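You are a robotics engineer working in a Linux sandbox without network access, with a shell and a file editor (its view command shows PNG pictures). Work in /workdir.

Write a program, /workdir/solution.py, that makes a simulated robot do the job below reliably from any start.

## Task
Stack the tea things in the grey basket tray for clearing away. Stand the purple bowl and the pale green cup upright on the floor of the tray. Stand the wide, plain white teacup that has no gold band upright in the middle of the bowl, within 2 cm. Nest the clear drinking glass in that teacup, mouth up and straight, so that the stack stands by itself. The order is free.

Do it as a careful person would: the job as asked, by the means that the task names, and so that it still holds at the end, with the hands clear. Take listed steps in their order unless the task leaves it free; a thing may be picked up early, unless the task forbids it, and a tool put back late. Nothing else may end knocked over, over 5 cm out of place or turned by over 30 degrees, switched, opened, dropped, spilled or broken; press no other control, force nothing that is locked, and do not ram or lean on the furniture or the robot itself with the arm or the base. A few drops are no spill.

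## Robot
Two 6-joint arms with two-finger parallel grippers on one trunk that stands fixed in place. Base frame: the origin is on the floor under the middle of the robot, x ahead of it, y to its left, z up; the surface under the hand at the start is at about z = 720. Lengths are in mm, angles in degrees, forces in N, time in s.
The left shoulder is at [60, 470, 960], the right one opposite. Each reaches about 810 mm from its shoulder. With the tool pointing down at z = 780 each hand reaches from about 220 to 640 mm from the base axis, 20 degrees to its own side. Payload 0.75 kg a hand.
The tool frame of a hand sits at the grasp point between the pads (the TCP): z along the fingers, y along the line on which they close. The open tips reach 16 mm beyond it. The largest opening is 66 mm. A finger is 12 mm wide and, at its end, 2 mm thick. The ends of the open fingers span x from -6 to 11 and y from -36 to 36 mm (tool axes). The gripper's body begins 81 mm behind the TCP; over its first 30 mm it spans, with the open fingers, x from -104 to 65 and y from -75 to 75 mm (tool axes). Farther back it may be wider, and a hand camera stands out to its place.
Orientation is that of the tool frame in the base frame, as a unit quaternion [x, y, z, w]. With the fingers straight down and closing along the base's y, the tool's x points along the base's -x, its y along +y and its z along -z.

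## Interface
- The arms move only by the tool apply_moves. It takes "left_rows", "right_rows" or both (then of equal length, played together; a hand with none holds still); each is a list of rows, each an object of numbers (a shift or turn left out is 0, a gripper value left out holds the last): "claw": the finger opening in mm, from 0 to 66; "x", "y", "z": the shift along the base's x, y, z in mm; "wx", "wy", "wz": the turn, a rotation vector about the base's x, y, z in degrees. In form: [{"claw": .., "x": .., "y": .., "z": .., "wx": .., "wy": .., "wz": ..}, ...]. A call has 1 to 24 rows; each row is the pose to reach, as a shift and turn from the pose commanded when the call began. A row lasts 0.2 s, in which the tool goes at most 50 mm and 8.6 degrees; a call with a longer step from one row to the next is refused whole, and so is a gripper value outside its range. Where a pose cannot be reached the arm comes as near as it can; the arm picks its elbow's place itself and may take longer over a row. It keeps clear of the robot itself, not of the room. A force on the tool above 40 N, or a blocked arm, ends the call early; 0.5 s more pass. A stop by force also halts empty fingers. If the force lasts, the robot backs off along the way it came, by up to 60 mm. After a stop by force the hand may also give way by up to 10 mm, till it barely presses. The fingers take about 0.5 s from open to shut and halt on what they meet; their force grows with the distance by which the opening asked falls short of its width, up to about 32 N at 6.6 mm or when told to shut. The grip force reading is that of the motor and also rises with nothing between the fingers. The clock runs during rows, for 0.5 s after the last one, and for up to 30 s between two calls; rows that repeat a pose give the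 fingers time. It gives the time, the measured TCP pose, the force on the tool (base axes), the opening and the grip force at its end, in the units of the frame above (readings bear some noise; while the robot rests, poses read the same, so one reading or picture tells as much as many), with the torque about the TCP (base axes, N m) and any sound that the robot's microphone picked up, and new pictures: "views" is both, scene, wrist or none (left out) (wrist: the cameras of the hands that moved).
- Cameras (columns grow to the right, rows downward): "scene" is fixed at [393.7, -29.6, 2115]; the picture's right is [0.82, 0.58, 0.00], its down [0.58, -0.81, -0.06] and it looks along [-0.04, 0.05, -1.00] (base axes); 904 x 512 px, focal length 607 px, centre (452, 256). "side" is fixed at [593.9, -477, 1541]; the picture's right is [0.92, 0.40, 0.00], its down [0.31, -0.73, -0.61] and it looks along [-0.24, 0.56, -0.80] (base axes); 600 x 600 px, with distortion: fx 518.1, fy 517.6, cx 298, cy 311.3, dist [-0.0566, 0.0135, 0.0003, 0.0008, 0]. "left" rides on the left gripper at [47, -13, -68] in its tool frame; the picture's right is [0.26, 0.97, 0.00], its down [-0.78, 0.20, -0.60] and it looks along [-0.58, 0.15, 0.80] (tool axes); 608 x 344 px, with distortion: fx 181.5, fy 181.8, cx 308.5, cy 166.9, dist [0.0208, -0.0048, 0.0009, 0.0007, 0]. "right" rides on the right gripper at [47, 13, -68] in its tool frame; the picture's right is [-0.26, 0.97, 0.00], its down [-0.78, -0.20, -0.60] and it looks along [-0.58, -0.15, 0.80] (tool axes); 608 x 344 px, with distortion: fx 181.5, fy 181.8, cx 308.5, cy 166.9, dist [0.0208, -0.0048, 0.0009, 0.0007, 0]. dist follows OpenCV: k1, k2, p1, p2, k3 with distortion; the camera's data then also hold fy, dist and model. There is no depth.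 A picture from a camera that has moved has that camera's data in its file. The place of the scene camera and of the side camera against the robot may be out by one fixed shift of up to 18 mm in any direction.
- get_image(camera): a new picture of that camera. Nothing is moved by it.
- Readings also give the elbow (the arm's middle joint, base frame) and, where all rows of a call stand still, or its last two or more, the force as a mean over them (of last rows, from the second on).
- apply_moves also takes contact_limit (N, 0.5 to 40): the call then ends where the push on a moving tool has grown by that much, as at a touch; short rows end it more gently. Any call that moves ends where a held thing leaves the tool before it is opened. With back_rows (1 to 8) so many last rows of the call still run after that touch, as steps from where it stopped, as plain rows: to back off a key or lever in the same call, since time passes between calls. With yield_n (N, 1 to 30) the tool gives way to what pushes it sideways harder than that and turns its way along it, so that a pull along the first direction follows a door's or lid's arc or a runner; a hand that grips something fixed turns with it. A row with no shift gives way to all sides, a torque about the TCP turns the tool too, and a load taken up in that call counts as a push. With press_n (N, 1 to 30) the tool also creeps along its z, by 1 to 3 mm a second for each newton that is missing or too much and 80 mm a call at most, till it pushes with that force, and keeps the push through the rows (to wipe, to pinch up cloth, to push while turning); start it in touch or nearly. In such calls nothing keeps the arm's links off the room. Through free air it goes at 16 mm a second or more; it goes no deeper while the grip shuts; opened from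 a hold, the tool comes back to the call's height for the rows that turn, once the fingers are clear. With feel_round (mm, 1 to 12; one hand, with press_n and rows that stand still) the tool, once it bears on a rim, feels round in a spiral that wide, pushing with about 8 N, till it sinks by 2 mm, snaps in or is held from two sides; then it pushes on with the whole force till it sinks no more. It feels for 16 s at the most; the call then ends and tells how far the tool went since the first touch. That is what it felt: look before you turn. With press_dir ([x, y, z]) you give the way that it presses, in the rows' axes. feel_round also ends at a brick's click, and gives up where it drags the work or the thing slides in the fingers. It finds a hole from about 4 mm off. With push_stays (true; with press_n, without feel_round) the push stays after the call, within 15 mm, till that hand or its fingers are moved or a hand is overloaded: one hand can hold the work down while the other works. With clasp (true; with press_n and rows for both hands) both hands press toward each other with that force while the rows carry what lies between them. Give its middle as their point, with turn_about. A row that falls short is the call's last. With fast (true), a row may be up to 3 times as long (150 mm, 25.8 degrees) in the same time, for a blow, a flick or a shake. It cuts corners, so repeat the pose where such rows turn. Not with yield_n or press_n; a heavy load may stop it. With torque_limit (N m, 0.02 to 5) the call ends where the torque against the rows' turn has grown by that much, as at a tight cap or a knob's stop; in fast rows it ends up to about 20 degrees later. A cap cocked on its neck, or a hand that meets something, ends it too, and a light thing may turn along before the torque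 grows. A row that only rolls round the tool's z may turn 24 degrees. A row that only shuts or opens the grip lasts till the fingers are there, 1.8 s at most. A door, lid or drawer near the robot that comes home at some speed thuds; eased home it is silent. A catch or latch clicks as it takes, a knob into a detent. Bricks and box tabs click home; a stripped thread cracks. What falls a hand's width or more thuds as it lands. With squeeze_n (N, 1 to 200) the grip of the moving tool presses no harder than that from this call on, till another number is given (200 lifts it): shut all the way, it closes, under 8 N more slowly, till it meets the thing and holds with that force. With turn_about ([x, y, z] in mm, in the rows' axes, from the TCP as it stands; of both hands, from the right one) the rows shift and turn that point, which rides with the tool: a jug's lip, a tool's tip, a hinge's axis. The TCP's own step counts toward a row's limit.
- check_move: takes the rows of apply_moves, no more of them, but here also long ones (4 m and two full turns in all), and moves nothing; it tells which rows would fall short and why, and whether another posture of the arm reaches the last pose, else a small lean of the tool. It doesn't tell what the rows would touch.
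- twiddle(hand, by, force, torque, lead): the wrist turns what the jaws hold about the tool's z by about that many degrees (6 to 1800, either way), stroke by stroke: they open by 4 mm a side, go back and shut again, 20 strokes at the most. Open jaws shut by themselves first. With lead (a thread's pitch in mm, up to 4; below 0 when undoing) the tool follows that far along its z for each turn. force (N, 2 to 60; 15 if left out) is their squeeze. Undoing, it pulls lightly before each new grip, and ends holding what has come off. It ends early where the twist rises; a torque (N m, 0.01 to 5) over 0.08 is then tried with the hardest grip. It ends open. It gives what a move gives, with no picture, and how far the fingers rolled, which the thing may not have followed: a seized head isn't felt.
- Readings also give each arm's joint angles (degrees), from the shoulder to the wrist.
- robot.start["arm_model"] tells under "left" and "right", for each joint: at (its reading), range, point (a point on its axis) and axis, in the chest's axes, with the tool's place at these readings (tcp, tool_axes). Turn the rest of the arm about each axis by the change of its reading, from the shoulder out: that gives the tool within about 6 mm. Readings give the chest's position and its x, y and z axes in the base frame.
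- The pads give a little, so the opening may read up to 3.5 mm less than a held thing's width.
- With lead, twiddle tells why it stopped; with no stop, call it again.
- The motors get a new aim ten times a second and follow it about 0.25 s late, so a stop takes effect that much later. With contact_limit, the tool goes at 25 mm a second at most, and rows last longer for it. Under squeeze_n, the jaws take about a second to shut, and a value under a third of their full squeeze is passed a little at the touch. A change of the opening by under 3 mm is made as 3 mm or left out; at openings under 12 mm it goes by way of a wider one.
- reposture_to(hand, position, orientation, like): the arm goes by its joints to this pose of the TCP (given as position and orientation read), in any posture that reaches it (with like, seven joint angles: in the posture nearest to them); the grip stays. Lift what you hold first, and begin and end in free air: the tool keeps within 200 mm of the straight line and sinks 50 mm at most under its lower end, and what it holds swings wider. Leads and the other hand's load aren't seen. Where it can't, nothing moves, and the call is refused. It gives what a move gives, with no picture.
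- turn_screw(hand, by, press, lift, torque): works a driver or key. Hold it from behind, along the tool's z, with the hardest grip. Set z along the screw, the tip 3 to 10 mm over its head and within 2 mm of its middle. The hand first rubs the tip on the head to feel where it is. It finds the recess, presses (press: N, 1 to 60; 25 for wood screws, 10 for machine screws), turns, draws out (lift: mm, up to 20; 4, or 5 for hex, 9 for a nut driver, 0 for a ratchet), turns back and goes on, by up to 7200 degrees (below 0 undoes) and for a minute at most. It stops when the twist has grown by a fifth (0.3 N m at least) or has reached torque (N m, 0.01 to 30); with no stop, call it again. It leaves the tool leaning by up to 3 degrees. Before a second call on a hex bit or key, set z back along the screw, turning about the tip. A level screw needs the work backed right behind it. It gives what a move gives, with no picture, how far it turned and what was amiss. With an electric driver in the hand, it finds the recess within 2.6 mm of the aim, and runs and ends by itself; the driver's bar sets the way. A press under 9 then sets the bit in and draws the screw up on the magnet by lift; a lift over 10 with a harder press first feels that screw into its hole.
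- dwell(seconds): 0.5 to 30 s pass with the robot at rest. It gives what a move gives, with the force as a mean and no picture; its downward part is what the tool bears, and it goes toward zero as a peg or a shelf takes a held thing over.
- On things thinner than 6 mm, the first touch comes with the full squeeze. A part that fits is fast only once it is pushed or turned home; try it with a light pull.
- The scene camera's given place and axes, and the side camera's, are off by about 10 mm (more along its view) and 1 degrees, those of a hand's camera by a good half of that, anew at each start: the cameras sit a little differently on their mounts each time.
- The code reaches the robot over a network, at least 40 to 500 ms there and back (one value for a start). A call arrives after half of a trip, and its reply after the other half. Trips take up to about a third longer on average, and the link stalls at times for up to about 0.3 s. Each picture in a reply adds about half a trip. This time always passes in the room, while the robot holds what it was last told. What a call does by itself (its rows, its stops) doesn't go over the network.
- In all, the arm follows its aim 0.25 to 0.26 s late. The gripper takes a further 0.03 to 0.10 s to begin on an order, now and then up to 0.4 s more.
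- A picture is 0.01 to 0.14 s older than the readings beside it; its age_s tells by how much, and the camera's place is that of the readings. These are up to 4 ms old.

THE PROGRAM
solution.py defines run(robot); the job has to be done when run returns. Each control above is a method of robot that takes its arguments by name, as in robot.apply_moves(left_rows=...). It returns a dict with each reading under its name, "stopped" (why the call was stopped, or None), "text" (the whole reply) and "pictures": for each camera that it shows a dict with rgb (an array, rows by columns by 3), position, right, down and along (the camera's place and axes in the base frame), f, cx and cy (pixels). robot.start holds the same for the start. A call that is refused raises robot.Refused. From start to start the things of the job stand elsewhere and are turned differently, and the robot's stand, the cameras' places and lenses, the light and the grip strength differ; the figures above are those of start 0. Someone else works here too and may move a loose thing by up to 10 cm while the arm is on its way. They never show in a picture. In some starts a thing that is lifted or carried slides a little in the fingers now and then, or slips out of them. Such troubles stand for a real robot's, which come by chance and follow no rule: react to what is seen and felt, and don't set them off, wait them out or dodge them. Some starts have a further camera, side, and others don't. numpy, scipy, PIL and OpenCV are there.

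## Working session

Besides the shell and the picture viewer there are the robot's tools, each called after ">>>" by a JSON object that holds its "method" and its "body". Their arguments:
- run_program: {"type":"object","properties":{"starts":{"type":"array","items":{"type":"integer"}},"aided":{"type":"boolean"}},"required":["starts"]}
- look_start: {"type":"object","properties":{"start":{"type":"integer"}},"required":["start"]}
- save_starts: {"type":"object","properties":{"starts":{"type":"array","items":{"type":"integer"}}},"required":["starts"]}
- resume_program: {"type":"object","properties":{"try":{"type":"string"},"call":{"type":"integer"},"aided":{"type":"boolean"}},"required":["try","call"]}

Start 0 reads:
t: 0.0
left_position: [261.2, 125.3, 1084.7]
left_orientation: [0.001, 1.0, 0.005, -0.004]
left_wrist_force: [-0.7, 0.3, -0.4]
left_ft_torque: [0.02, -0.03, 0.04]
left_grip_width: 66.0
left_grasp_force: 0.1
left_joint angles: [59.6, 8.6, 0.0, 74.4, 0.1, 97.7, 59.5]
left_elbow: [112.8, 380.0, 1247.9]
right_position: [327.4, -136.1, 1030.6]
right_orientation: [0.0, 1.0, -0.004, -0.003]
right_wrist_force: [-0.2, 0.2, 0.6]
right_ft_torque: [-0.03, 0.01, 0.02]
right_grip_width: 66.0
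right_grasp_force: 0.2
right_joint angles: [51.4, 14.0, 0.0, 77.3, 0.0, 89.4, 51.3]
right_elbow: [141.1, -367.9, 1237.0]
chest position: [-0.1, 0.1, 959.9]
chest axes: [[1.0, -0.0002, 0.0], [0.0002, 1.0, 0.0], [0.0, 0.0, 1.0]]
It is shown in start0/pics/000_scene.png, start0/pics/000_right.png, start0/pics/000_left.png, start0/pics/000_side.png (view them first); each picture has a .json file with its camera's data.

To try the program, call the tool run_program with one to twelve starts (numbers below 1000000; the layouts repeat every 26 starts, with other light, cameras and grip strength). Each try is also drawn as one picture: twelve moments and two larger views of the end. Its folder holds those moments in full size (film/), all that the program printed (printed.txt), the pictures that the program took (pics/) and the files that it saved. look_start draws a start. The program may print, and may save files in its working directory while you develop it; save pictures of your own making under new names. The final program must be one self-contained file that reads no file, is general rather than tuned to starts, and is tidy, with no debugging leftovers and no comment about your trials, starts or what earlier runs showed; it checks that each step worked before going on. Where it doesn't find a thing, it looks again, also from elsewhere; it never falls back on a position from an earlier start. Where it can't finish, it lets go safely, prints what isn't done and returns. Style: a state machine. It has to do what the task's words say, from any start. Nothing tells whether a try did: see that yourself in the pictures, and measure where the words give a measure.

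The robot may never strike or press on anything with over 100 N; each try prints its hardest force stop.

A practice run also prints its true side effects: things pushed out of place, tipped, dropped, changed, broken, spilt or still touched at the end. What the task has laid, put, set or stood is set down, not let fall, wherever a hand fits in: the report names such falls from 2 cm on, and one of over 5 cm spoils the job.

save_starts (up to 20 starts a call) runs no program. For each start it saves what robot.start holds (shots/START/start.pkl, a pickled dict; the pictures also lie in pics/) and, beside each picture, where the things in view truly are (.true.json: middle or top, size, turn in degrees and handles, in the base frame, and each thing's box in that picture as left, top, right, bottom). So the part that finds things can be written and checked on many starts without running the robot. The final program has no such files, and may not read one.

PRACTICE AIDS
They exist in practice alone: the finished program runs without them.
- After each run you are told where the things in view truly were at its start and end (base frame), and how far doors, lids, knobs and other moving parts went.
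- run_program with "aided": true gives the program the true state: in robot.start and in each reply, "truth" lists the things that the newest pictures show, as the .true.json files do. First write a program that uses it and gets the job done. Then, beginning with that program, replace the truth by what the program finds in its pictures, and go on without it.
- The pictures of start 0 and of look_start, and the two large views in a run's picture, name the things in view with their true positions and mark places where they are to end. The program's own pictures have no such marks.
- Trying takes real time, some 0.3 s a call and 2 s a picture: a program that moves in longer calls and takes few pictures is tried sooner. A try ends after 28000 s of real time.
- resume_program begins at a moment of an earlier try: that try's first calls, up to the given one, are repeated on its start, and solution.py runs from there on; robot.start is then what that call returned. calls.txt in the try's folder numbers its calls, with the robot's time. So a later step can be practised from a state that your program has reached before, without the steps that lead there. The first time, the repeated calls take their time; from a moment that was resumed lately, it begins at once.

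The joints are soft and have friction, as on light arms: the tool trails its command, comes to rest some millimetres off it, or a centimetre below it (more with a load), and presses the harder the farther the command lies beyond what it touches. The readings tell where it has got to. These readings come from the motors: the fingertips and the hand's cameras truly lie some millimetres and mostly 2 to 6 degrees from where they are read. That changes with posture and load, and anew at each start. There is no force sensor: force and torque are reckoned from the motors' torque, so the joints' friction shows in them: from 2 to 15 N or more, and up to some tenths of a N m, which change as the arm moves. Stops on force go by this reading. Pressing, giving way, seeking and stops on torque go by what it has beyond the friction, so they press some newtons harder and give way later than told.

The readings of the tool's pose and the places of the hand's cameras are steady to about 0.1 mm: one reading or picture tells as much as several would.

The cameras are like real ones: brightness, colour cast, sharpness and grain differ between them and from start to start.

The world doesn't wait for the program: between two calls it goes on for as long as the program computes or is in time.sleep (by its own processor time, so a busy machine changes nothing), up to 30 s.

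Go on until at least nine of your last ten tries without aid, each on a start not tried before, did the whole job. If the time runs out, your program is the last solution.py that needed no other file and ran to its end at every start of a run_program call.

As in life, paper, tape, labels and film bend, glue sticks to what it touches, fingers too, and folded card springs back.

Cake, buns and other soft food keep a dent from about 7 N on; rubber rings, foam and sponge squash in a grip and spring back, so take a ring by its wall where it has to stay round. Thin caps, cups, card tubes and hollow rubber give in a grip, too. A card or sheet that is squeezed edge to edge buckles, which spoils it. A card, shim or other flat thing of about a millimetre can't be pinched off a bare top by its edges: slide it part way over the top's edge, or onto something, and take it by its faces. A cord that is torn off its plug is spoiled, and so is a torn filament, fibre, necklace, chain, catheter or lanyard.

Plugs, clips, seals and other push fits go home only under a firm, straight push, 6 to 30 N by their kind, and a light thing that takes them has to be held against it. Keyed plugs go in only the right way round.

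```bash
cd /workdir; ls -laR . | head -50; nproc; free -g; python3 -c "import sys, cv2, scipy, numpy; print(sys.version, cv2.__version__, scipy.__version__, numpy.__version__)"; pip list 2>/dev/null | head -80
```

```text
.:
total 16
drwxr-xr-x  4 agent agent 4096 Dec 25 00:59 .
drwxr-xr-x 22 root  root  4096 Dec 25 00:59 ..
drwxr-xr-x  2 agent agent 4096 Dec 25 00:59 pics
drwxr-xr-x  3 agent agent 4096 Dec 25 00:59 start0

./pics:
total 8
drwxr-xr-x 2 agent agent 4096 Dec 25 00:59 .
drwxr-xr-x 4 agent agent 4096 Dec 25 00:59 ..

./start0:
total 12
drwxr-xr-x 3 agent agent 4096 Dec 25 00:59 .
drwxr-xr-x 4 agent agent 4096 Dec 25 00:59 ..
drwxr-xr-x 2 agent agent 4096 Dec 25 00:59 pics

./start0/pics:
total 1744
drwxr-xr-x 2 agent agent   4096 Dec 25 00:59 .
drwxr-xr-x 3 agent agent   4096 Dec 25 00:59 ..
-rw-r--r-- 1 agent agent    273 Jan  1  1970 000_left.json
-rw-r--r-- 1 agent agent 259592 Jan  1  1970 000_left.png
-rw-r--r-- 1 agent agent    277 Jan  1  1970 000_right.json
-rw-r--r-- 1 agent agent 317234 Jan  1  1970 000_right.png
-rw-r--r-- 1 agent agent    195 Jan  1  1970 000_scene.json
-rw-r--r-- 1 agent agent 660392 Jan  1  1970 000_scene.png
-rw-r--r-- 1 agent agent    273 Jan  1  1970 000_side.json
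-rw-r--r-- 1 agent agent 513349 Jan  1  1970 000_side.png
2
               total        used        free      shared  buff/cache   available
Mem:               3           0           3           0           0           3
Swap:              0           0           0
3.13.15 (main, Aug  5 2026, 12:25:43) [GCC 15.3.0] 4.12.0 1.16.1 2.3.5
```

View /workdir/start0/pics/000_scene.png

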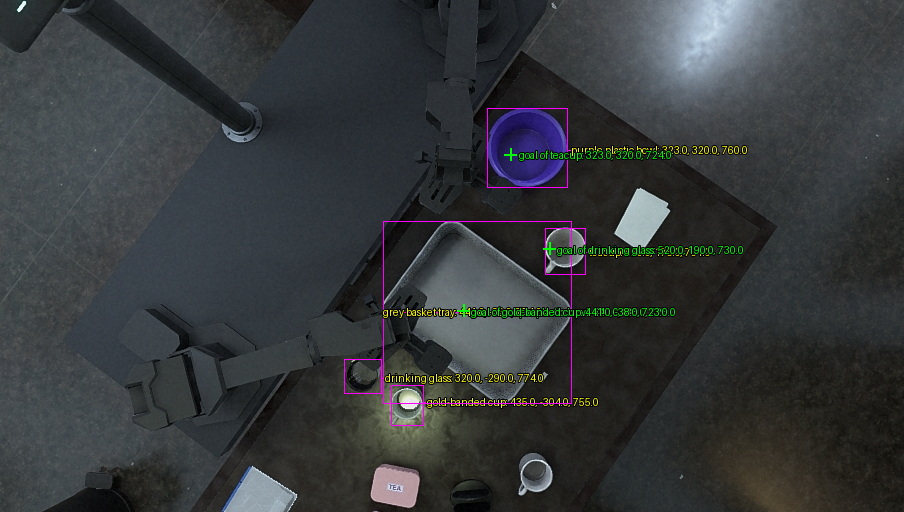

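View /workdir/start0/pics/000_side.png

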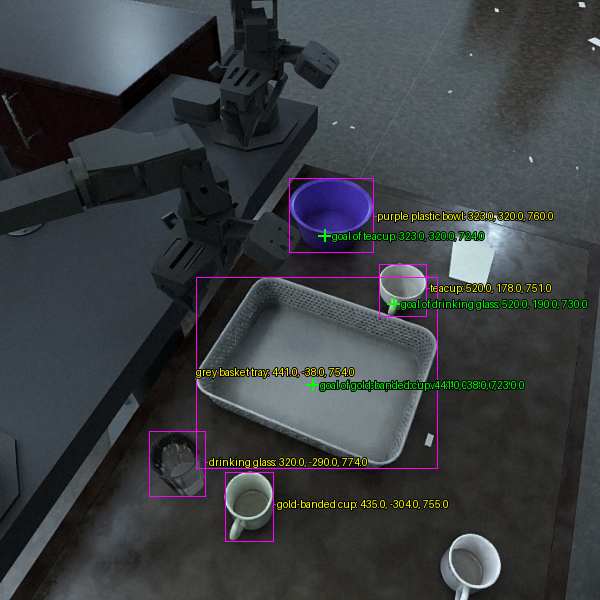

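View /workdir/start0/pics/000_left.png

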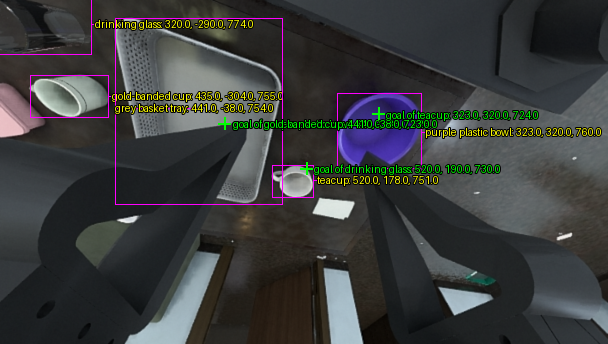

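View /workdir/start0/pics/000_right.png

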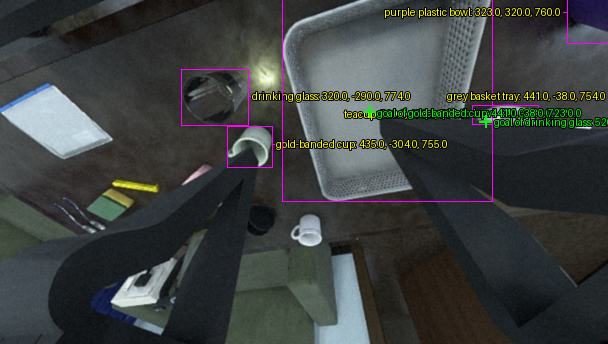

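>>> {"method": "save_starts", "body": {"starts": [0,1,2,3,4,5,6,7,8,9,10,11,12]}}

```text
shots/0: start.pkl, pics/000_scene.true.json, pics/000_right.true.json, pics/000_left.true.json, pics/000_side.true.json
shots/1: start.pkl, pics/000_scene.true.json, pics/000_right.true.json, pics/000_left.true.json, pics/000_side.true.json
shots/2: start.pkl, pics/000_scene.true.json, pics/000_right.true.json, pics/000_left.true.json, pics/000_side.true.json
shots/3: start.pkl, pics/000_scene.true.json, pics/000_right.true.json, pics/000_left.true.json, pics/000_side.true.json
shots/4: start.pkl, pics/000_scene.true.json, pics/000_right.true.json, pics/000_left.true.json, pics/000_side.true.json
shots/5: start.pkl, pics/000_scene.true.json, pics/000_right.true.json, pics/000_left.true.json, pics/000_side.true.json
shots/6: start.pkl, pics/000_scene.true.json, pics/000_right.true.json, pics/000_left.true.json, pics/000_side.true.json
shots/7: start.pkl, pics/000_scene.true.json, pics/000_right.true.json, pics/000_left.true.json, pics/000_side.true.json
shots/8: start.pkl, pics/000_scene.true.json, pics/000_right.true.json, pics/000_left.true.json, pics/000_side.true.json
shots/9: start.pkl, pics/000_scene.true.json, pics/000_right.true.json, pics/000_left.true.json, pics/000_side.true.json
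shots/10: start.pkl, pics/000_scene.true.json, pics/000_right.true.json, pics/000_left.true.json, pics/000_side.true.json
shots/11: start.pkl, pics/000_scene.true.json, pics/000_right.true.json, pics/000_left.true.json, pics/000_side.true.json
shots/12: start.pkl, pics/000_scene.true.json, pics/000_right.true.json, pics/000_left.true.json, pics/000_side.true.json
```

```bash
cd /workdir; cat start0/pics/*.json; echo; ls -R . | head -80; python3 -m pip list 2>/dev/null; python3 - <<'E'
import pkgutil
print(sorted(m.name for m in pkgutil.iter_modules() if not m.name.startswith('_')))
E
which gcc g++ cc clang
```

```text
{"position": [214.4, 112.6, 1152.7], "right": [-0.2532, 0.9674, 0.0103], "down": [0.7805, 0.198, 0.5929], "along": [0.5715, 0.1582, -0.8053], "f": 181.5, "cx": 308.5, "cy": 166.9, "fy": 181.8, "dist": [0.0208, -0.0048, 0.0009, 0.0007, 0], "model": "radial", "age_s": 0.038}{"position": [279.4, -123.0, 1097.7], "right": [0.2567, 0.9664, -0.0115], "down": [0.7787, -0.1998, 0.5948], "along": [0.5725, -0.1616, -0.8038], "f": 181.5, "cx": 308.5, "cy": 166.9, "fy": 181.8, "dist": [0.0208, -0.0048, 0.0009, 0.0007, 0], "model": "radial", "age_s": 0.047}{"position": [393.7, -29.6, 2115.0], "right": [0.8151, 0.5793, 0.0], "down": [0.5782, -0.8136, -0.0606], "along": [-0.0351, 0.0494, -0.9982], "f": 606.6, "cx": 452.0, "cy": 256.0, "age_s": 0.087}{"position": [593.9, -477.0, 1541.0], "right": [0.9187, 0.395, 0.0], "down": [0.3141, -0.7307, -0.6062], "along": [-0.2394, 0.5569, -0.7953], "f": 518.1, "cx": 298.0, "cy": 311.3, "fy": 517.6, "dist": [-0.0566, 0.0135, 0.0003, 0.0008, 0], "model": "radial", "age_s": 0.045}
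.:
pics
shots
start0

./pics:

./shots:
0
1
10
11
12
2
3
4
5
6
7
8
9

./shots/0:
pics
start.pkl

./shots/0/pics:
000_left.json
000_left.png
000_left.true.json
000_right.json
000_right.png
000_right.true.json
000_scene.json
000_scene.png
000_scene.true.json
000_side.json
000_side.png
000_side.true.json

./shots/1:
pics
start.pkl

./shots/1/pics:
000_left.json
000_left.png
000_left.true.json
000_right.json
000_right.png
000_right.true.json
000_scene.json
000_scene.png
000_scene.true.json
000_side.json
000_side.png
000_side.true.json

./shots/10:
pics
start.pkl

./shots/10/pics:
000_left.json
000_left.png
000_left.true.json
000_right.json
000_right.png
000_right.true.json
000_scene.json
000_scene.png
000_scene.true.json
000_side.json
000_side.png
000_side.true.json

./shots/11:
pics
start.pkl

['OpenGL', 'PIL', 'abc', 'absl', 'antigravity', 'argparse', 'array', 'ast', 'asyncio', 'base64', 'bdb', 'binascii', 'bisect', 'bz2', 'cProfile', 'calendar', 'cmath', 'cmd', 'code', 'codecs', 'codeop', 'collections', 'colorsys', 'compileall', 'concurrent', 'configparser', 'contextlib', 'contextvars', 'copy', 'copyreg', 'csv', 'ctypes', 'curses', 'cv2', 'dataclasses', 'datetime', 'dbm', 'decimal', 'difflib', 'dis', 'doctest', 'email', 'encodings', 'ensurepip', 'enum', 'etils', 'fcntl', 'filecmp', 'fileinput', 'fnmatch', 'fractions', 'fsspec', 'ftplib', 'functools', 'genericpath', 'getopt', 'getpass', 'gettext', 'glfw', 'glob', 'graphlib', 'grp', 'gzip', 'hashlib', 'heapq', 'hmac', 'html', 'http', 'idlelib', 'imaplib', 'importlib', 'importlib_resources', 'inspect', 'io', 'ipaddress', 'json', 'keyword', 'linecache', 'locale', 'logging', 'lzma', 'mailbox', 'math', 'mimetypes', 'mmap', 'modulefinder', 'mujoco', 'multiprocessing', 'netrc', 'ntpath', 'nturl2path', 'numbers', 'numpy', 'opcode',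 'operator', 'optparse', 'os', 'pathlib', 'pdb', 'pickle', 'pickletools', 'pkgutil', 'platform', 'plistlib', 'poplib', 'posixpath', 'pprint', 'profile', 'pstats', 'pty', 'py_compile', 'pyclbr', 'pydoc', 'pydoc_data', 'pyexpat', 'queue', 'quopri', 'random', 're', 'readline', 'reprlib', 'resource', 'rlcompleter', 'robot_link', 'runpy', 'sched', 'scipy', 'secrets', 'select', 'selectors', 'shelve', 'shlex', 'shutil', 'signal', 'site', 'smtplib', 'socket', 'socketserver', 'sqlite3', 'sre_compile', 'sre_constants', 'sre_parse', 'ssl', 'stat', 'statistics', 'string', 'stringprep', 'struct', 'subprocess', 'symtable', 'sysconfig', 'syslog', 'tabnanny', 'tarfile', 'tempfile', 'termios', 'test', 'textwrap', 'this', 'threading', 'timeit', 'tkinter', 'token', 'tokenize', 'tomllib', 'trace', 'traceback', 'tracemalloc', 'tty', 'turtle', 'turtledemo', 'types', 'typing', 'typing_extensions', 'unicodedata', 'unittest', 'urllib', 'uuid', 'venv', 'warnings', 'wave', 'weakref', 'webbrowser', 'wsgiref', 'xml', 'xmlrpc', 'xxlimited', 'xxlimited_35', 'xxsubtype', 'zipapp', 'zipfile', 'zipimport', 'zipp', 'zlib', 'zoneinfo']which: no gcc in (/usr/local/sbin:/usr/local/bin:/usr/sbin:/usr/bin:/sbin:/bin)
which: no g++ in (/usr/local/sbin:/usr/local/bin:/usr/sbin:/usr/bin:/sbin:/bin)
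which: no cc in (/usr/local/sbin:/usr/local/bin:/usr/sbin:/usr/bin:/sbin:/bin)
which: no clang in (/usr/local/sbin:/usr/local/bin:/usr/sbin:/usr/bin:/sbin:/bin)
```

```bash
cd /workdir; cat shots/0/pics/000_scene.true.json; echo; python3 - <<'E'
import pickle, numpy as np
d=pickle.load(open('shots/0/start.pkl','rb'))
for k,v in d.items():
    if k=='pictures':
        for c,p in v.items():
            print(c,{a:(b.shape if hasattr(b,'shape') and b.ndim==3 else b) for a,b in p.items()})
    else: print(k,':',v)
E
```

```text
{"time_s": 0.0, "things": [{"name": "purple plastic bowl", "centre": [323.0, 320.0, 760.0], "size": [176.0, 172.0, 81.0], "yaw": -24.0, "tilt": 0, "foot_top_z": [720.0, 801.0], "box": [487, 108, 567, 187]}, {"name": "grey basket tray", "top": [441.0, -38.0, 723.0], "size": [225.0, 306.0], "yaw": -91.0}, {"name": "gold-banded cup", "centre": [435.0, -304.0, 755.0], "size": [95.0, 66.0, 70.0], "yaw": -90.0, "tilt": 0, "foot_top_z": [720.0, 790.0], "handles": [[435.0, -344.0, 763.0]], "box": [391, 385, 423, 425]}, {"name": "teacup", "centre": [520.0, 178.0, 751.0], "size": [112.0, 86.0, 62.0], "yaw": -90.0, "tilt": 0, "foot_top_z": [720.0, 782.0], "handles": [[520.0, 125.0, 760.0]], "box": [545, 228, 585, 274]}, {"name": "purple tub", "top": [323.0, 320.0, 724.0], "size": [93.0, 93.0], "yaw": -24.0}, {"name": "drinking glass", "centre": [320.0, -290.0, 774.0], "size": [72.0, 70.0, 108.0], "yaw": -90.0, "tilt": 0, "foot_top_z": [720.0, 828.0], "box": [344, 359, 381, 393]}, {"name": "teacup", "top": [520.0, 190.0, 727.0], "size": [35.0, 35.0], "yaw": -90.0}, {"name": "grey basket tray", "centre": [441.0, -38.0, 754.0], "size": [271.0, 352.0, 69.0], "yaw": -91.0, "tilt": 0, "foot_top_z": [720.0, 789.0], "handles": [[267.0, -36.0, 780.0], [615.0, -40.0, 780.0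]], "box": [383, 221, 571, 403]}]}
stopped : None
text : t: 0.0
left_position: [261.2, 125.3, 1084.7]
left_orientation: [0.001, 1.0, 0.005, -0.004]
left_wrist_force: [-0.7, 0.3, -0.4]
left_ft_torque: [0.02, -0.03, 0.04]
left_grip_width: 66.0
left_grasp_force: 0.1
left_joint angles: [59.6, 8.6, 0.0, 74.4, 0.1, 97.7, 59.5]
left_elbow: [112.8, 380.0, 1247.9]
right_position: [327.4, -136.1, 1030.6]
right_orientation: [0.0, 1.0, -0.004, -0.003]
right_wrist_force: [-0.2, 0.2, 0.6]
right_ft_torque: [-0.03, 0.01, 0.02]
right_grip_width: 66.0
right_grasp_force: 0.2
right_joint angles: [51.4, 14.0, 0.0, 77.3, 0.0, 89.4, 51.3]
right_elbow: [141.1, -367.9, 1237.0]
chest position: [-0.1, 0.1, 959.9]
chest axes: [[1.0, -0.0002, 0.0], [0.0002, 1.0, 0.0], [0.0, 0.0, 1.0]]
t : 0.0
left_position : [261.2, 125.3, 1084.7]
left_orientation : [0.001, 1.0, 0.005, -0.004]
left_wrist_force : [-0.7, 0.3, -0.4]
left_ft_torque : [0.02, -0.03, 0.04]
left_grip_width : 66.0
left_grasp_force : 0.1
left_joint angles : [59.6, 8.6, 0.0, 74.4, 0.1, 97.7, 59.5]
left_elbow : [112.8, 380.0, 1247.9]
right_position : [327.4, -136.1, 1030.6]
right_orientation : [0.0, 1.0, -0.004, -0.003]
right_wrist_force : [-0.2, 0.2, 0.6]
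right_ft_torque : [-0.03, 0.01, 0.02]
right_grip_width : 66.0
right_grasp_force : 0.2
right_joint angles : [51.4, 14.0, 0.0, 77.3, 0.0, 89.4, 51.3]
right_elbow : [141.1, -367.9, 1237.0]
chest position : [-0.1, 0.1, 959.9]
chest axes : [[1.0, -0.0002, 0.0], [0.0002, 1.0, 0.0], [0.0, 0.0, 1.0]]
scene {'position': array([ 393.7,  -29.6, 2115. ]), 'right': array([0.8151, 0.5793, 0.    ]), 'down': array([ 0.5782, -0.8136, -0.0606]), 'along': array([-0.0351,  0.0494, -0.9982]), 'f': 606.6, 'cx': 452.0, 'cy': 256.0, 'age_s': 0.087, 'rgb': (512, 904, 3)}
right {'position': array([ 279.4, -123. , 1097.7]), 'right': array([ 0.2567,  0.9664, -0.0115]), 'down': array([ 0.7787, -0.1998,  0.5948]), 'along': array([ 0.5725, -0.1616, -0.8038]), 'f': 181.5, 'cx': 308.5, 'cy': 166.9, 'fy': 181.8, 'dist': array([ 0.0208, -0.0048,  0.0009,  0.0007,  0.    ]), 'model': 'radial', 'age_s': 0.047, 'rgb': (344, 608, 3)}
left {'position': array([ 214.4,  112.6, 1152.7]), 'right': array([-0.2532,  0.9674,  0.0103]), 'down': array([0.7805, 0.198 , 0.5929]), 'along': array([ 0.5715,  0.1582, -0.8053]), 'f': 181.5, 'cx': 308.5, 'cy': 166.9, 'fy': 181.8, 'dist': array([ 0.0208, -0.0048,  0.0009,  0.0007,  0.    ]), 'model': 'radial', 'age_s': 0.038, 'rgb': (344, 608, 3)}
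side {'position': array([ 593.9, -477. , 1541. ]), 'right': array([0.9187, 0.395 , 0.    ]), 'down': array([ 0.3141, -0.7307, -0.6062]), 'along': array([-0.2394,  0.5569, -0.7953]), 'f': 518.1, 'cx': 298.0, 'cy': 311.3, 'fy': 517.6, 'dist': array([-0.0566,  0.0135,  0.0003,  0.0008,  0.    ]), 'model': 'radial', 'age_s': 0.045, 'rgb': (600, 600, 3)}
arm_model : {'left': {'at': [59.65, 8.62, 0.0, 74.35, 0.14, 97.75, 59.51], 'range': [[-175.0, 175.0], [-104.0, 70.0], [0.0, 0.0], [2.0, 178.0], [-175.0, 175.0], [-105.0, 126.0], [-175.0, 175.0]], 'point': [[60.0, 470.0, -48.1], [60.0, 470.0, 0.0], [60.0, 470.0, 0.0], [112.5, 380.4, 287.7], [212.8, 209.1, 312.2], [262.9, 123.5, 324.4], [262.0, 124.5, 219.7]], 'axis': [[0.0, 0.0, -1.0], [0.8629, 0.5053, 0.0], [0.0, 0.0, 0.0], [0.8629, 0.5053, 0.0], [-0.5015, 0.8565, -0.1224], [0.8631, 0.505, -0.0025], [0.0085, -0.0096, 0.9999]], 'slides': [False, False, False, False, False, False, False], 'tcp': [261.3, 125.4, 124.7], 'tool_axes': [[-1.0, 0.002, 0.0077], [0.002, 1.0, 0.0095], [-0.0077, 0.0095, -0.9999]]}, 'right': {'at': [51.35, 13.96, 0.0, 77.26, -0.04, 89.44, 51.29], 'range': [[-175.0, 175.0], [-104.0, 70.0], [0.0, 0.0], [2.0, 178.0], [-175.0, 175.0], [-105.0, 126.0], [-175.0, 175.0]], 'point': [[60.0, -470.0, -48.0], [60.0, -470.0, 0.0], [60.0, -470.0, 0.0], [141.3, -368.3, 276.8], [266.2, -212.2, 272.5], [328.6, -134.1, 270.4], [327.9, -135.1, 165.6]], 'axis': [[0.0, 0.0, 1.0], [-0.781, 0.6245, 0.0], [0.0, 0.0, 0.0], [-0.781, 0.6245, 0.0], [0.6244, 0.7808, -0.0214], [-0.781, 0.6245, -0.0008], [-0.0066, -0.0095, -0.9999]], 'slides': [False, False, False, False, False, False, False], 'tcp': [327.4, -136.0, 70.6], 'tool_axes': [[-1.0, -0.0002, 0.0058], [-0.0003, 1.0, -0.0095], [-0.0058, -0.0095, -0.9999]]}}
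```

```bash
cd /workdir; python3 - <<'E'
import json,glob
for s in range(13):
    seen={}
    for c in ['scene','side','left','right']:
        try: t=json.load(open(f'shots/{s}/pics/000_{c}.true.json'))
        except Exception as e: print(s,c,'none'); continue
        if s==1 and c=='scene': print(type(t))
        for o in (t if isinstance(t,list) else t.get('things',[])):
            seen[o.get('name')]=o
    print('START',s)
    for k,o in seen.items(): print('  ',{a:b for a,b in o.items() if a!='box'})
E
```

```text
START 0
   {'name': 'purple plastic bowl', 'centre': [323.0, 320.0, 760.0], 'size': [176.0, 172.0, 81.0], 'yaw': -24.0, 'tilt': 0, 'foot_top_z': [720.0, 801.0]}
   {'name': 'grey basket tray', 'centre': [441.0, -38.0, 754.0], 'size': [271.0, 352.0, 69.0], 'yaw': -91.0, 'tilt': 0, 'foot_top_z': [720.0, 789.0], 'handles': [[267.0, -36.0, 780.0], [615.0, -40.0, 780.0]]}
   {'name': 'gold-banded cup', 'centre': [435.0, -304.0, 755.0], 'size': [95.0, 66.0, 70.0], 'yaw': -90.0, 'tilt': 0, 'foot_top_z': [720.0, 790.0], 'handles': [[435.0, -344.0, 763.0]]}
   {'name': 'teacup', 'top': [520.0, 190.0, 727.0], 'size': [35.0, 35.0], 'yaw': -90.0}
   {'name': 'purple tub', 'top': [323.0, 320.0, 724.0], 'size': [93.0, 93.0], 'yaw': -24.0}
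   {'name': 'drinking glass', 'centre': [320.0, -290.0, 774.0], 'size': [72.0, 70.0, 108.0], 'yaw': -90.0, 'tilt': 0, 'foot_top_z': [720.0, 828.0]}
<class 'dict'>
START 1
   {'name': 'purple plastic bowl', 'centre': [329.0, 299.0, 760.0], 'size': [176.0, 172.0, 81.0], 'yaw': 62.0, 'tilt': 0, 'foot_top_z': [720.0, 801.0]}
   {'name': 'grey basket tray', 'centre': [440.0, 0.0, 754.0], 'size': [271.0, 352.0, 69.0], 'yaw': -90.0, 'tilt': 0, 'foot_top_z': [720.0, 789.0], 'handles': [[266.0, 0.0, 780.0], [614.0, 0.0, 780.0]]}
   {'name': 'gold-banded cup', 'centre': [435.0, -254.0, 755.0], 'size': [95.0, 66.0, 70.0], 'yaw': -90.0, 'tilt': 0, 'foot_top_z': [720.0, 790.0], 'handles': [[435.0, -294.0, 763.0]]}
   {'name': 'teacup', 'top': [520.0, 240.0, 727.0], 'size': [35.0, 35.0], 'yaw': -90.0}
   {'name': 'purple tub', 'top': [329.0, 299.0, 724.0], 'size': [93.0, 93.0], 'yaw': 62.0}
   {'name': 'drinking glass', 'centre': [320.0, -240.0, 774.0], 'size': [72.0, 70.0, 108.0], 'yaw': -90.0, 'tilt': 0, 'foot_top_z': [720.0, 828.0]}
   {'name': 'small paper scrap', 'centre': [654.0, -23.0, 721.0], 'corners': [[659.0, -34.0, 721.0], [659.0, -12.0, 720.0], [649.0, -12.0, 721.0], [649.0, -34.0, 721.0]], 'top_z': 722.0, 'own_corners': [[649.0, -12.0, 721.0], [649.0, -34.0, 721.0], [659.0, -34.0, 721.0], [659.0, -12.0, 720.0]], 'lies_open': 1.0}
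   {'name': 'pink tea box lid', 'centre': [520.0, -405.0, 765.0], 'size': [100.0, 74.0, 11.0], 'yaw': 25.0, 'tilt': 0, 'foot_top_z': [759.0, 770.0]}
   {'name': 'pink tea box', 'centre': [520.0, -405.0, 743.0], 'size': [92.0, 66.0, 46.0], 'yaw': 25.0, 'tilt': 0, 'foot_top_z': [720.0, 766.0]}
START 2
   {'name': 'purple plastic bowl', 'centre': [325.0, 306.0, 760.0], 'size': [176.0, 172.0, 81.0], 'yaw': -28.0, 'tilt': 0, 'foot_top_z': [720.0, 801.0]}
   {'name': 'grey basket tray', 'centre': [440.0, 0.0, 754.0], 'size': [271.0, 352.0, 69.0], 'yaw': -90.0, 'tilt': 0, 'foot_top_z': [720.0, 789.0], 'handles': [[266.0, 0.0, 780.0], [614.0, 0.0, 780.0]]}
   {'name': 'gold-banded cup', 'centre': [435.0, -254.0, 755.0], 'size': [95.0, 66.0, 70.0], 'yaw': -90.0, 'tilt': 0, 'foot_top_z': [720.0, 790.0], 'handles': [[435.0, -294.0, 763.0]]}
   {'name': 'teacup', 'top': [520.0, 240.0, 727.0], 'size': [35.0, 35.0], 'yaw': -90.0}
   {'name': 'purple tub', 'top': [325.0, 306.0, 724.0], 'size': [93.0, 93.0], 'yaw': -28.0}
   {'name': 'drinking glass', 'centre': [320.0, -240.0, 774.0], 'size': [72.0, 70.0, 108.0], 'yaw': -90.0, 'tilt': 0, 'foot_top_z': [720.0, 828.0]}
   {'name': 'small paper scrap', 'centre': [654.0, -23.0, 721.0], 'corners': [[659.0, -34.0, 721.0], [659.0, -12.0, 720.0], [649.0, -12.0, 721.0], [649.0, -34.0, 721.0]], 'top_z': 722.0, 'own_corners': [[649.0, -12.0, 721.0], [649.0, -34.0, 721.0], [659.0, -34.0, 721.0], [659.0, -12.0, 720.0]], 'lies_open': 1.0}
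   {'name': 'pink tea box lid', 'centre': [520.0, -405.0, 765.0], 'size': [100.0, 74.0, 11.0], 'yaw': 25.0, 'tilt': 0, 'foot_top_z': [759.0, 770.0]}
START 3
   {'name': 'purple plastic bowl', 'centre': [340.0, 277.0, 760.0], 'size': [176.0, 172.0, 81.0], 'yaw': -121.0, 'tilt': 0, 'foot_top_z': [720.0, 801.0]}
   {'name': 'grey basket tray', 'centre': [376.0, -15.0, 754.0], 'size': [271.0, 352.0, 69.0], 'yaw': -94.0, 'tilt': 0, 'foot_top_z': [720.0, 789.0], 'handles': [[202.0, -3.0, 780.0], [550.0, -27.0, 780.0]]}
   {'name': 'gold-banded cup', 'centre': [435.0, -254.0, 755.0], 'size': [95.0, 66.0, 70.0], 'yaw': -90.0, 'tilt': 0, 'foot_top_z': [720.0, 790.0], 'handles': [[435.0, -294.0, 763.0]]}
   {'name': 'teacup', 'top': [520.0, 240.0, 727.0], 'size': [35.0, 35.0], 'yaw': -90.0}
   {'name': 'purple tub', 'top': [340.0, 277.0, 724.0], 'size': [93.0, 93.0], 'yaw': -121.0}
   {'name': 'drinking glass', 'centre': [320.0, -240.0, 774.0], 'size': [72.0, 70.0, 108.0], 'yaw': -90.0, 'tilt': 0, 'foot_top_z': [720.0, 828.0]}
   {'name': 'pink tea box lid', 'centre': [520.0, -405.0, 765.0], 'size': [100.0, 74.0, 11.0], 'yaw': 25.0, 'tilt': 0, 'foot_top_z': [759.0, 770.0]}
   {'name': 'small paper scrap', 'centre': [654.0, -23.0, 721.0], 'corners': [[659.0, -34.0, 721.0], [659.0, -12.0, 720.0], [649.0, -12.0, 721.0], [649.0, -34.0, 721.0]], 'top_z': 722.0, 'own_corners': [[649.0, -12.0, 721.0], [649.0, -34.0, 721.0], [659.0, -34.0, 721.0], [659.0, -12.0, 720.0]], 'lies_open': 1.0}
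   {'name': 'pink tea box', 'centre': [520.0, -405.0, 743.0], 'size': [92.0, 66.0, 46.0], 'yaw': 25.0, 'tilt': 0, 'foot_top_z': [720.0, 766.0]}
START 4
   {'name': 'purple plastic bowl', 'centre': [314.0, 345.0, 760.0], 'size': [176.0, 172.0, 81.0], 'yaw': -143.0, 'tilt': 0, 'foot_top_z': [720.0, 801.0]}
   {'name': 'grey basket tray', 'centre': [413.0, -83.0, 754.0], 'size': [271.0, 352.0, 69.0], 'yaw': 82.0, 'tilt': 0, 'foot_top_z': [720.0, 789.0], 'handles': [[585.0, -106.0, 780.0], [241.0, -60.0, 780.0]]}
   {'name': 'gold-banded cup', 'centre': [435.0, -304.0, 755.0], 'size': [95.0, 66.0, 70.0], 'yaw': -90.0, 'tilt': 0, 'foot_top_z': [720.0, 790.0], 'handles': [[435.0, -344.0, 763.0]]}
   {'name': 'teacup', 'top': [520.0, 190.0, 727.0], 'size': [35.0, 35.0], 'yaw': -90.0}
   {'name': 'purple tub', 'top': [314.0, 345.0, 724.0], 'size': [93.0, 93.0], 'yaw': -143.0}
   {'name': 'drinking glass', 'centre': [320.0, -290.0, 774.0], 'size': [72.0, 70.0, 108.0], 'yaw': -90.0, 'tilt': 0, 'foot_top_z': [720.0, 828.0]}
   {'name': 'paper napkin', 'centre': [636.0, 349.0, 724.0], 'corners': [[673.0, 290.0, 724.0], [673.0, 408.0, 724.0], [600.0, 408.0, 724.0], [599.0, 290.0, 724.0]], 'top_z': 724.0, 'own_corners': [[600.0, 408.0, 724.0], [599.0, 290.0, 724.0], [673.0, 290.0, 724.0], [673.0, 408.0, 724.0]], 'lies_open': 1.0}
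   {'name': 'small paper scrap', 'centre': [654.0, -73.0, 721.0], 'corners': [[659.0, -84.0, 721.0], [659.0, -62.0, 720.0], [649.0, -62.0, 721.0], [649.0, -84.0, 721.0]], 'top_z': 722.0, 'own_corners': [[649.0, -62.0, 721.0], [649.0, -84.0, 721.0], [659.0, -84.0, 721.0], [659.0, -62.0, 720.0]], 'lies_open': 1.0}
START 5
   {'name': 'purple plastic bowl', 'centre': [324.0, 354.0, 760.0], 'size': [176.0, 172.0, 81.0], 'yaw': 135.0, 'tilt': 0, 'foot_top_z': [720.0, 801.0]}
   {'name': 'grey basket tray', 'centre': [448.0, -22.0, 754.0], 'size': [271.0, 352.0, 69.0], 'yaw': -79.0, 'tilt': 0, 'foot_top_z': [720.0, 789.0], 'handles': [[277.0, -55.0, 780.0], [619.0, 11.0, 780.0]]}
   {'name': 'gold-banded cup', 'centre': [435.0, -254.0, 755.0], 'size': [95.0, 66.0, 70.0], 'yaw': -90.0, 'tilt': 0, 'foot_top_z': [720.0, 790.0], 'handles': [[435.0, -294.0, 763.0]]}
   {'name': 'teacup', 'top': [520.0, 240.0, 727.0], 'size': [35.0, 35.0], 'yaw': -90.0}
   {'name': 'purple tub', 'top': [324.0, 354.0, 724.0], 'size': [93.0, 93.0], 'yaw': 135.0}
   {'name': 'drinking glass', 'centre': [320.0, -240.0, 774.0], 'size': [72.0, 70.0, 108.0], 'yaw': -90.0, 'tilt': 0, 'foot_top_z': [720.0, 828.0]}
   {'name': 'small paper scrap', 'centre': [654.0, -23.0, 721.0], 'corners': [[659.0, -34.0, 721.0], [659.0, -12.0, 720.0], [649.0, -12.0, 721.0], [649.0, -34.0, 721.0]], 'top_z': 722.0, 'own_corners': [[649.0, -12.0, 721.0], [649.0, -34.0, 721.0], [659.0, -34.0, 721.0], [659.0, -12.0, 720.0]], 'lies_open': 1.0}
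   {'name': 'paper napkin', 'centre': [636.0, 399.0, 724.0], 'corners': [[673.0, 340.0, 724.0], [674.0, 458.0, 724.0], [600.0, 458.0, 724.0], [599.0, 340.0, 724.0]], 'top_z': 724.0, 'own_corners': [[600.0, 458.0, 724.0], [599.0, 340.0, 724.0], [673.0, 340.0, 724.0], [674.0, 458.0, 724.0]], 'lies_open': 1.0}
   {'name': 'pink tea box lid', 'centre': [520.0, -405.0, 765.0], 'size': [100.0, 74.0, 11.0], 'yaw': 25.0, 'tilt': 0, 'foot_top_z': [759.0, 770.0]}
   {'name': 'pink tea box', 'centre': [520.0, -405.0, 743.0], 'size': [92.0, 66.0, 46.0], 'yaw': 25.0, 'tilt': 0, 'foot_top_z': [720.0, 766.0]}
START 6
   {'name': 'purple plastic bowl', 'centre': [340.0, 282.0, 760.0], 'size': [176.0, 172.0, 81.0], 'yaw': 152.0, 'tilt': 0, 'foot_top_z': [720.0, 801.0]}
   {'name': 'grey basket tray', 'centre': [467.0, -19.0, 754.0], 'size': [271.0, 352.0, 69.0], 'yaw': -91.0, 'tilt': 0, 'foot_top_z': [720.0, 789.0], 'handles': [[293.0, -17.0, 780.0], [641.0, -21.0, 780.0]]}
   {'name': 'gold-banded cup', 'centre': [435.0, -254.0, 755.0], 'size': [95.0, 66.0, 70.0], 'yaw': -90.0, 'tilt': 0, 'foot_top_z': [720.0, 790.0], 'handles': [[435.0, -294.0, 763.0]]}
   {'name': 'teacup', 'top': [520.0, 240.0, 727.0], 'size': [35.0, 35.0], 'yaw': -90.0}
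   {'name': 'purple tub', 'top': [340.0, 282.0, 724.0], 'size': [93.0, 93.0], 'yaw': 152.0}
   {'name': 'drinking glass', 'centre': [320.0, -240.0, 774.0], 'size': [72.0, 70.0, 108.0], 'yaw': -90.0, 'tilt': 0, 'foot_top_z': [720.0, 828.0]}
   {'name': 'paper napkin', 'centre': [636.0, 399.0, 724.0], 'corners': [[673.0, 340.0, 724.0], [673.0, 458.0, 724.0], [599.0, 458.0, 724.0], [599.0, 340.0, 724.0]], 'top_z': 724.0, 'own_corners': [[599.0, 458.0, 724.0], [599.0, 340.0, 724.0], [673.0, 340.0, 724.0], [673.0, 458.0, 724.0]], 'lies_open': 1.0}
START 7
   {'name': 'purple plastic bowl', 'centre': [319.0, 280.0, 760.0], 'size': [176.0, 172.0, 81.0], 'yaw': -168.0, 'tilt': 0, 'foot_top_z': [720.0, 801.0]}
   {'name': 'grey basket tray', 'centre': [453.0, -52.0, 754.0], 'size': [271.0, 352.0, 69.0], 'yaw': 93.0, 'tilt': 0, 'foot_top_z': [720.0, 789.0], 'handles': [[627.0, -42.0, 780.0], [279.0, -62.0, 780.0]]}
   {'name': 'gold-banded cup', 'centre': [435.0, -304.0, 755.0], 'size': [95.0, 66.0, 70.0], 'yaw': -90.0, 'tilt': 0, 'foot_top_z': [720.0, 790.0], 'handles': [[435.0, -344.0, 763.0]]}
   {'name': 'teacup', 'top': [520.0, 190.0, 727.0], 'size': [35.0, 35.0], 'yaw': -90.0}
   {'name': 'purple tub', 'top': [319.0, 280.0, 724.0], 'size': [93.0, 93.0], 'yaw': -168.0}
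   {'name': 'drinking glass', 'centre': [320.0, -290.0, 774.0], 'size': [72.0, 70.0, 108.0], 'yaw': -90.0, 'tilt': 0, 'foot_top_z': [720.0, 828.0]}
START 8
   {'name': 'purple plastic bowl', 'centre': [364.0, 344.0, 760.0], 'size': [176.0, 172.0, 81.0], 'yaw': 4.0, 'tilt': 0, 'foot_top_z': [720.0, 801.0]}
   {'name': 'grey basket tray', 'centre': [400.0, 2.0, 754.0], 'size': [271.0, 352.0, 69.0], 'yaw': 88.0, 'tilt': 0, 'foot_top_z': [720.0, 789.0], 'handles': [[574.0, -4.0, 780.0], [226.0, 7.0, 780.0]]}
   {'name': 'gold-banded cup', 'centre': [435.0, -254.0, 755.0], 'size': [95.0, 66.0, 70.0], 'yaw': -90.0, 'tilt': 0, 'foot_top_z': [720.0, 790.0], 'handles': [[435.0, -294.0, 763.0]]}
   {'name': 'teacup', 'top': [520.0, 240.0, 727.0], 'size': [35.0, 35.0], 'yaw': -90.0}
   {'name': 'purple tub', 'top': [364.0, 344.0, 724.0], 'size': [93.0, 93.0], 'yaw': 4.0}
   {'name': 'drinking glass', 'centre': [320.0, -240.0, 774.0], 'size': [72.0, 70.0, 108.0], 'yaw': -90.0, 'tilt': 0, 'foot_top_z': [720.0, 828.0]}
START 9
   {'name': 'purple plastic bowl', 'centre': [321.0, 372.0, 760.0], 'size': [176.0, 172.0, 81.0], 'yaw': 56.0, 'tilt': 0, 'foot_top_z': [720.0, 801.0]}
   {'name': 'grey basket tray', 'centre': [460.0, -11.0, 754.0], 'size': [271.0, 352.0, 69.0], 'yaw': -90.0, 'tilt': 0, 'foot_top_z': [720.0, 789.0], 'handles': [[286.0, -11.0, 780.0], [634.0, -11.0, 780.0]]}
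   {'name': 'gold-banded cup', 'centre': [435.0, -254.0, 755.0], 'size': [95.0, 66.0, 70.0], 'yaw': -90.0, 'tilt': 0, 'foot_top_z': [720.0, 790.0], 'handles': [[435.0, -294.0, 763.0]]}
   {'name': 'teacup', 'top': [520.0, 240.0, 727.0], 'size': [35.0, 35.0], 'yaw': -90.0}
   {'name': 'purple tub', 'top': [321.0, 372.0, 724.0], 'size': [93.0, 93.0], 'yaw': 56.0}
   {'name': 'drinking glass', 'centre': [320.0, -240.0, 774.0], 'size': [72.0, 70.0, 108.0], 'yaw': -90.0, 'tilt': 0, 'foot_top_z': [720.0, 828.0]}
   {'name': 'paper napkin', 'centre': [636.0, 399.0, 724.0], 'corners': [[673.0, 340.0, 724.0], [673.0, 458.0, 724.0], [599.0, 458.0, 724.0], [599.0, 340.0, 724.0]], 'top_z': 724.0, 'own_corners': [[599.0, 458.0, 724.0], [599.0, 340.0, 724.0], [673.0, 340.0, 724.0], [673.0, 458.0, 724.0]], 'lies_open': 1.0}
   {'name': 'small paper scrap', 'centre': [654.0, -23.0, 721.0], 'corners': [[659.0, -34.0, 721.0], [659.0, -12.0, 720.0], [649.0, -12.0, 721.0], [649.0, -34.0, 721.0]], 'top_z': 722.0, 'own_corners': [[649.0, -12.0, 721.0], [649.0, -34.0, 721.0], [659.0, -34.0, 721.0], [659.0, -12.0, 720.0]], 'lies_open': 1.0}
   {'name': 'pink tea box lid', 'centre': [520.0, -405.0, 765.0], 'size': [100.0, 74.0, 11.0], 'yaw': 25.0, 'tilt': 0, 'foot_top_z': [759.0, 770.0]}
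START 10
   {'name': 'purple plastic bowl', 'centre': [338.0, 367.0, 760.0], 'size': [176.0, 172.0, 81.0], 'yaw': 134.0, 'tilt': 0, 'foot_top_z': [720.0, 801.0]}
   {'name': 'grey basket tray', 'centre': [417.0, -38.0, 754.0], 'size': [271.0, 352.0, 69.0], 'yaw': -92.0, 'tilt': 0, 'foot_top_z': [720.0, 789.0], 'handles': [[243.0, -33.0, 780.0], [591.0, -43.0, 780.0]]}
   {'name': 'gold-banded cup', 'centre': [435.0, -254.0, 755.0], 'size': [95.0, 66.0, 70.0], 'yaw': -90.0, 'tilt': 0, 'foot_top_z': [720.0, 790.0], 'handles': [[435.0, -294.0, 763.0]]}
   {'name': 'teacup', 'top': [520.0, 240.0, 727.0], 'size': [35.0, 35.0], 'yaw': -90.0}
   {'name': 'purple tub', 'top': [338.0, 367.0, 724.0], 'size': [93.0, 93.0], 'yaw': 134.0}
   {'name': 'drinking glass', 'centre': [320.0, -240.0, 774.0], 'size': [72.0, 70.0, 108.0], 'yaw': -90.0, 'tilt': 0, 'foot_top_z': [720.0, 828.0]}
   {'name': 'small paper scrap', 'centre': [654.0, -23.0, 721.0], 'corners': [[659.0, -34.0, 721.0], [659.0, -12.0, 720.0], [649.0, -12.0, 721.0], [649.0, -34.0, 721.0]], 'top_z': 722.0, 'own_corners': [[649.0, -12.0, 721.0], [649.0, -34.0, 721.0], [659.0, -34.0, 721.0], [659.0, -12.0, 720.0]], 'lies_open': 1.0}
   {'name': 'pink tea box lid', 'centre': [520.0, -405.0, 765.0], 'size': [100.0, 74.0, 11.0], 'yaw': 25.0, 'tilt': 0, 'foot_top_z': [759.0, 770.0]}
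START 11
   {'name': 'purple plastic bowl', 'centre': [312.0, 281.0, 760.0], 'size': [176.0, 172.0, 81.0], 'yaw': 32.0, 'tilt': 0, 'foot_top_z': [720.0, 801.0]}
   {'name': 'grey basket tray', 'centre': [410.0, -17.0, 754.0], 'size': [271.0, 352.0, 69.0], 'yaw': 86.0, 'tilt': 0, 'foot_top_z': [720.0, 789.0], 'handles': [[584.0, -29.0, 780.0], [236.0, -6.0, 780.0]]}
   {'name': 'gold-banded cup', 'centre': [435.0, -254.0, 755.0], 'size': [95.0, 66.0, 70.0], 'yaw': -90.0, 'tilt': 0, 'foot_top_z': [720.0, 790.0], 'handles': [[435.0, -294.0, 763.0]]}
   {'name': 'teacup', 'top': [520.0, 240.0, 727.0], 'size': [35.0, 35.0], 'yaw': -90.0}
   {'name': 'purple tub', 'top': [312.0, 281.0, 724.0], 'size': [93.0, 93.0], 'yaw': 32.0}
   {'name': 'drinking glass', 'centre': [320.0, -240.0, 774.0], 'size': [72.0, 70.0, 108.0], 'yaw': -90.0, 'tilt': 0, 'foot_top_z': [720.0, 828.0]}
   {'name': 'small paper scrap', 'centre': [654.0, -23.0, 721.0], 'corners': [[659.0, -34.0, 721.0], [659.0, -12.0, 720.0], [649.0, -12.0, 721.0], [649.0, -34.0, 721.0]], 'top_z': 722.0, 'own_corners': [[649.0, -12.0, 721.0], [649.0, -34.0, 721.0], [659.0, -34.0, 721.0], [659.0, -12.0, 720.0]], 'lies_open': 1.0}
   {'name': 'pink tea box lid', 'centre': [520.0, -405.0, 765.0], 'size': [100.0, 74.0, 11.0], 'yaw': 25.0, 'tilt': 0, 'foot_top_z': [759.0, 770.0]}
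   {'name': 'pink tea box', 'centre': [520.0, -405.0, 743.0], 'size': [92.0, 66.0, 46.0], 'yaw': 25.0, 'tilt': 0, 'foot_top_z': [720.0, 766.0]}
START 12
   {'name': 'purple plastic bowl', 'centre': [360.0, 211.0, 760.0], 'size': [176.0, 172.0, 81.0], 'yaw': -89.0, 'tilt': 0, 'foot_top_z': [720.0, 801.0]}
   {'name': 'grey basket tray', 'centre': [440.0, -50.0, 754.0], 'size': [271.0, 352.0, 69.0], 'yaw': -90.0, 'tilt': 0, 'foot_top_z': [720.0, 789.0], 'handles': [[266.0, -50.0, 780.0], [614.0, -50.0, 780.0]]}
   {'name': 'gold-banded cup', 'centre': [435.0, -304.0, 755.0], 'size': [95.0, 66.0, 70.0], 'yaw': -90.0, 'tilt': 0, 'foot_top_z': [720.0, 790.0], 'handles': [[435.0, -344.0, 763.0]]}
   {'name': 'teacup', 'top': [520.0, 190.0, 727.0], 'size': [35.0, 35.0], 'yaw': -90.0}
   {'name': 'purple tub', 'top': [360.0, 211.0, 724.0], 'size': [93.0, 93.0], 'yaw': -89.0}
   {'name': 'drinking glass', 'centre': [320.0, -290.0, 774.0], 'size': [72.0, 70.0, 108.0], 'yaw': -90.0, 'tilt': 0, 'foot_top_z': [720.0, 828.0]}
   {'name': 'paper napkin', 'centre': [636.0, 349.0, 724.0], 'corners': [[673.0, 290.0, 724.0], [673.0, 408.0, 724.0], [600.0, 408.0, 724.0], [599.0, 290.0, 724.0]], 'top_z': 724.0, 'own_corners': [[600.0, 408.0, 724.0], [599.0, 290.0, 724.0], [673.0, 290.0, 724.0], [673.0, 408.0, 724.0]], 'lies_open': 1.0}
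   {'name': 'small paper scrap', 'centre': [654.0, -73.0, 721.0], 'corners': [[659.0, -84.0, 721.0], [659.0, -62.0, 720.0], [649.0, -62.0, 721.0], [649.0, -84.0, 721.0]], 'top_z': 722.0, 'own_corners': [[649.0, -62.0, 721.0], [649.0, -84.0, 721.0], [659.0, -84.0, 721.0], [659.0, -62.0, 720.0]], 'lies_open': 1.0}
   {'name': 'pink tea box lid', 'centre': [520.0, -455.0, 765.0], 'size': [100.0, 74.0, 11.0], 'yaw': 25.0, 'tilt': 0, 'foot_top_z': [759.0, 770.0]}
```

```bash
cd /workdir; mkdir -p v; cat > mont.py <<'E'
import sys, cv2, numpy as np
def mont(files, out, cols, scale=1.0, labels=None):
    ims=[cv2.imread(f) if isinstance(f,str) else f for f in files]
    ims=[cv2.resize(i,None,fx=scale,fy=scale,interpolation=cv2.INTER_AREA if scale<1 else cv2.INTER_CUBIC) if scale!=1 else i.copy() for i in ims]
    h=max(i.shape[0] for i in ims); w=max(i.shape[1] for i in ims)
    rows=(len(ims)+cols-1)//cols
    M=np.zeros((rows*h,cols*w,3),np.uint8)
    for k,i in enumerate(ims):
        if labels: cv2.putText(i,str(labels[k]),(4,16),0,0.5,(0,255,255),1)
        M[k//cols*h:k//cols*h+i.shape[0],k%cols*w:k%cols*w+i.shape[1]]=i
    cv2.imwrite(out,M)
E
python3 - <<'E'
from mont import mont
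mont([f'shots/{s}/pics/000_scene.png' for s in range(6)],'v/a.png',2,labels=range(6))
mont([f'shots/{s}/pics/000_scene.png' for s in range(6,12)],'v/b.png',2,labels=range(6,12))
E
```

```text
(no output)
```

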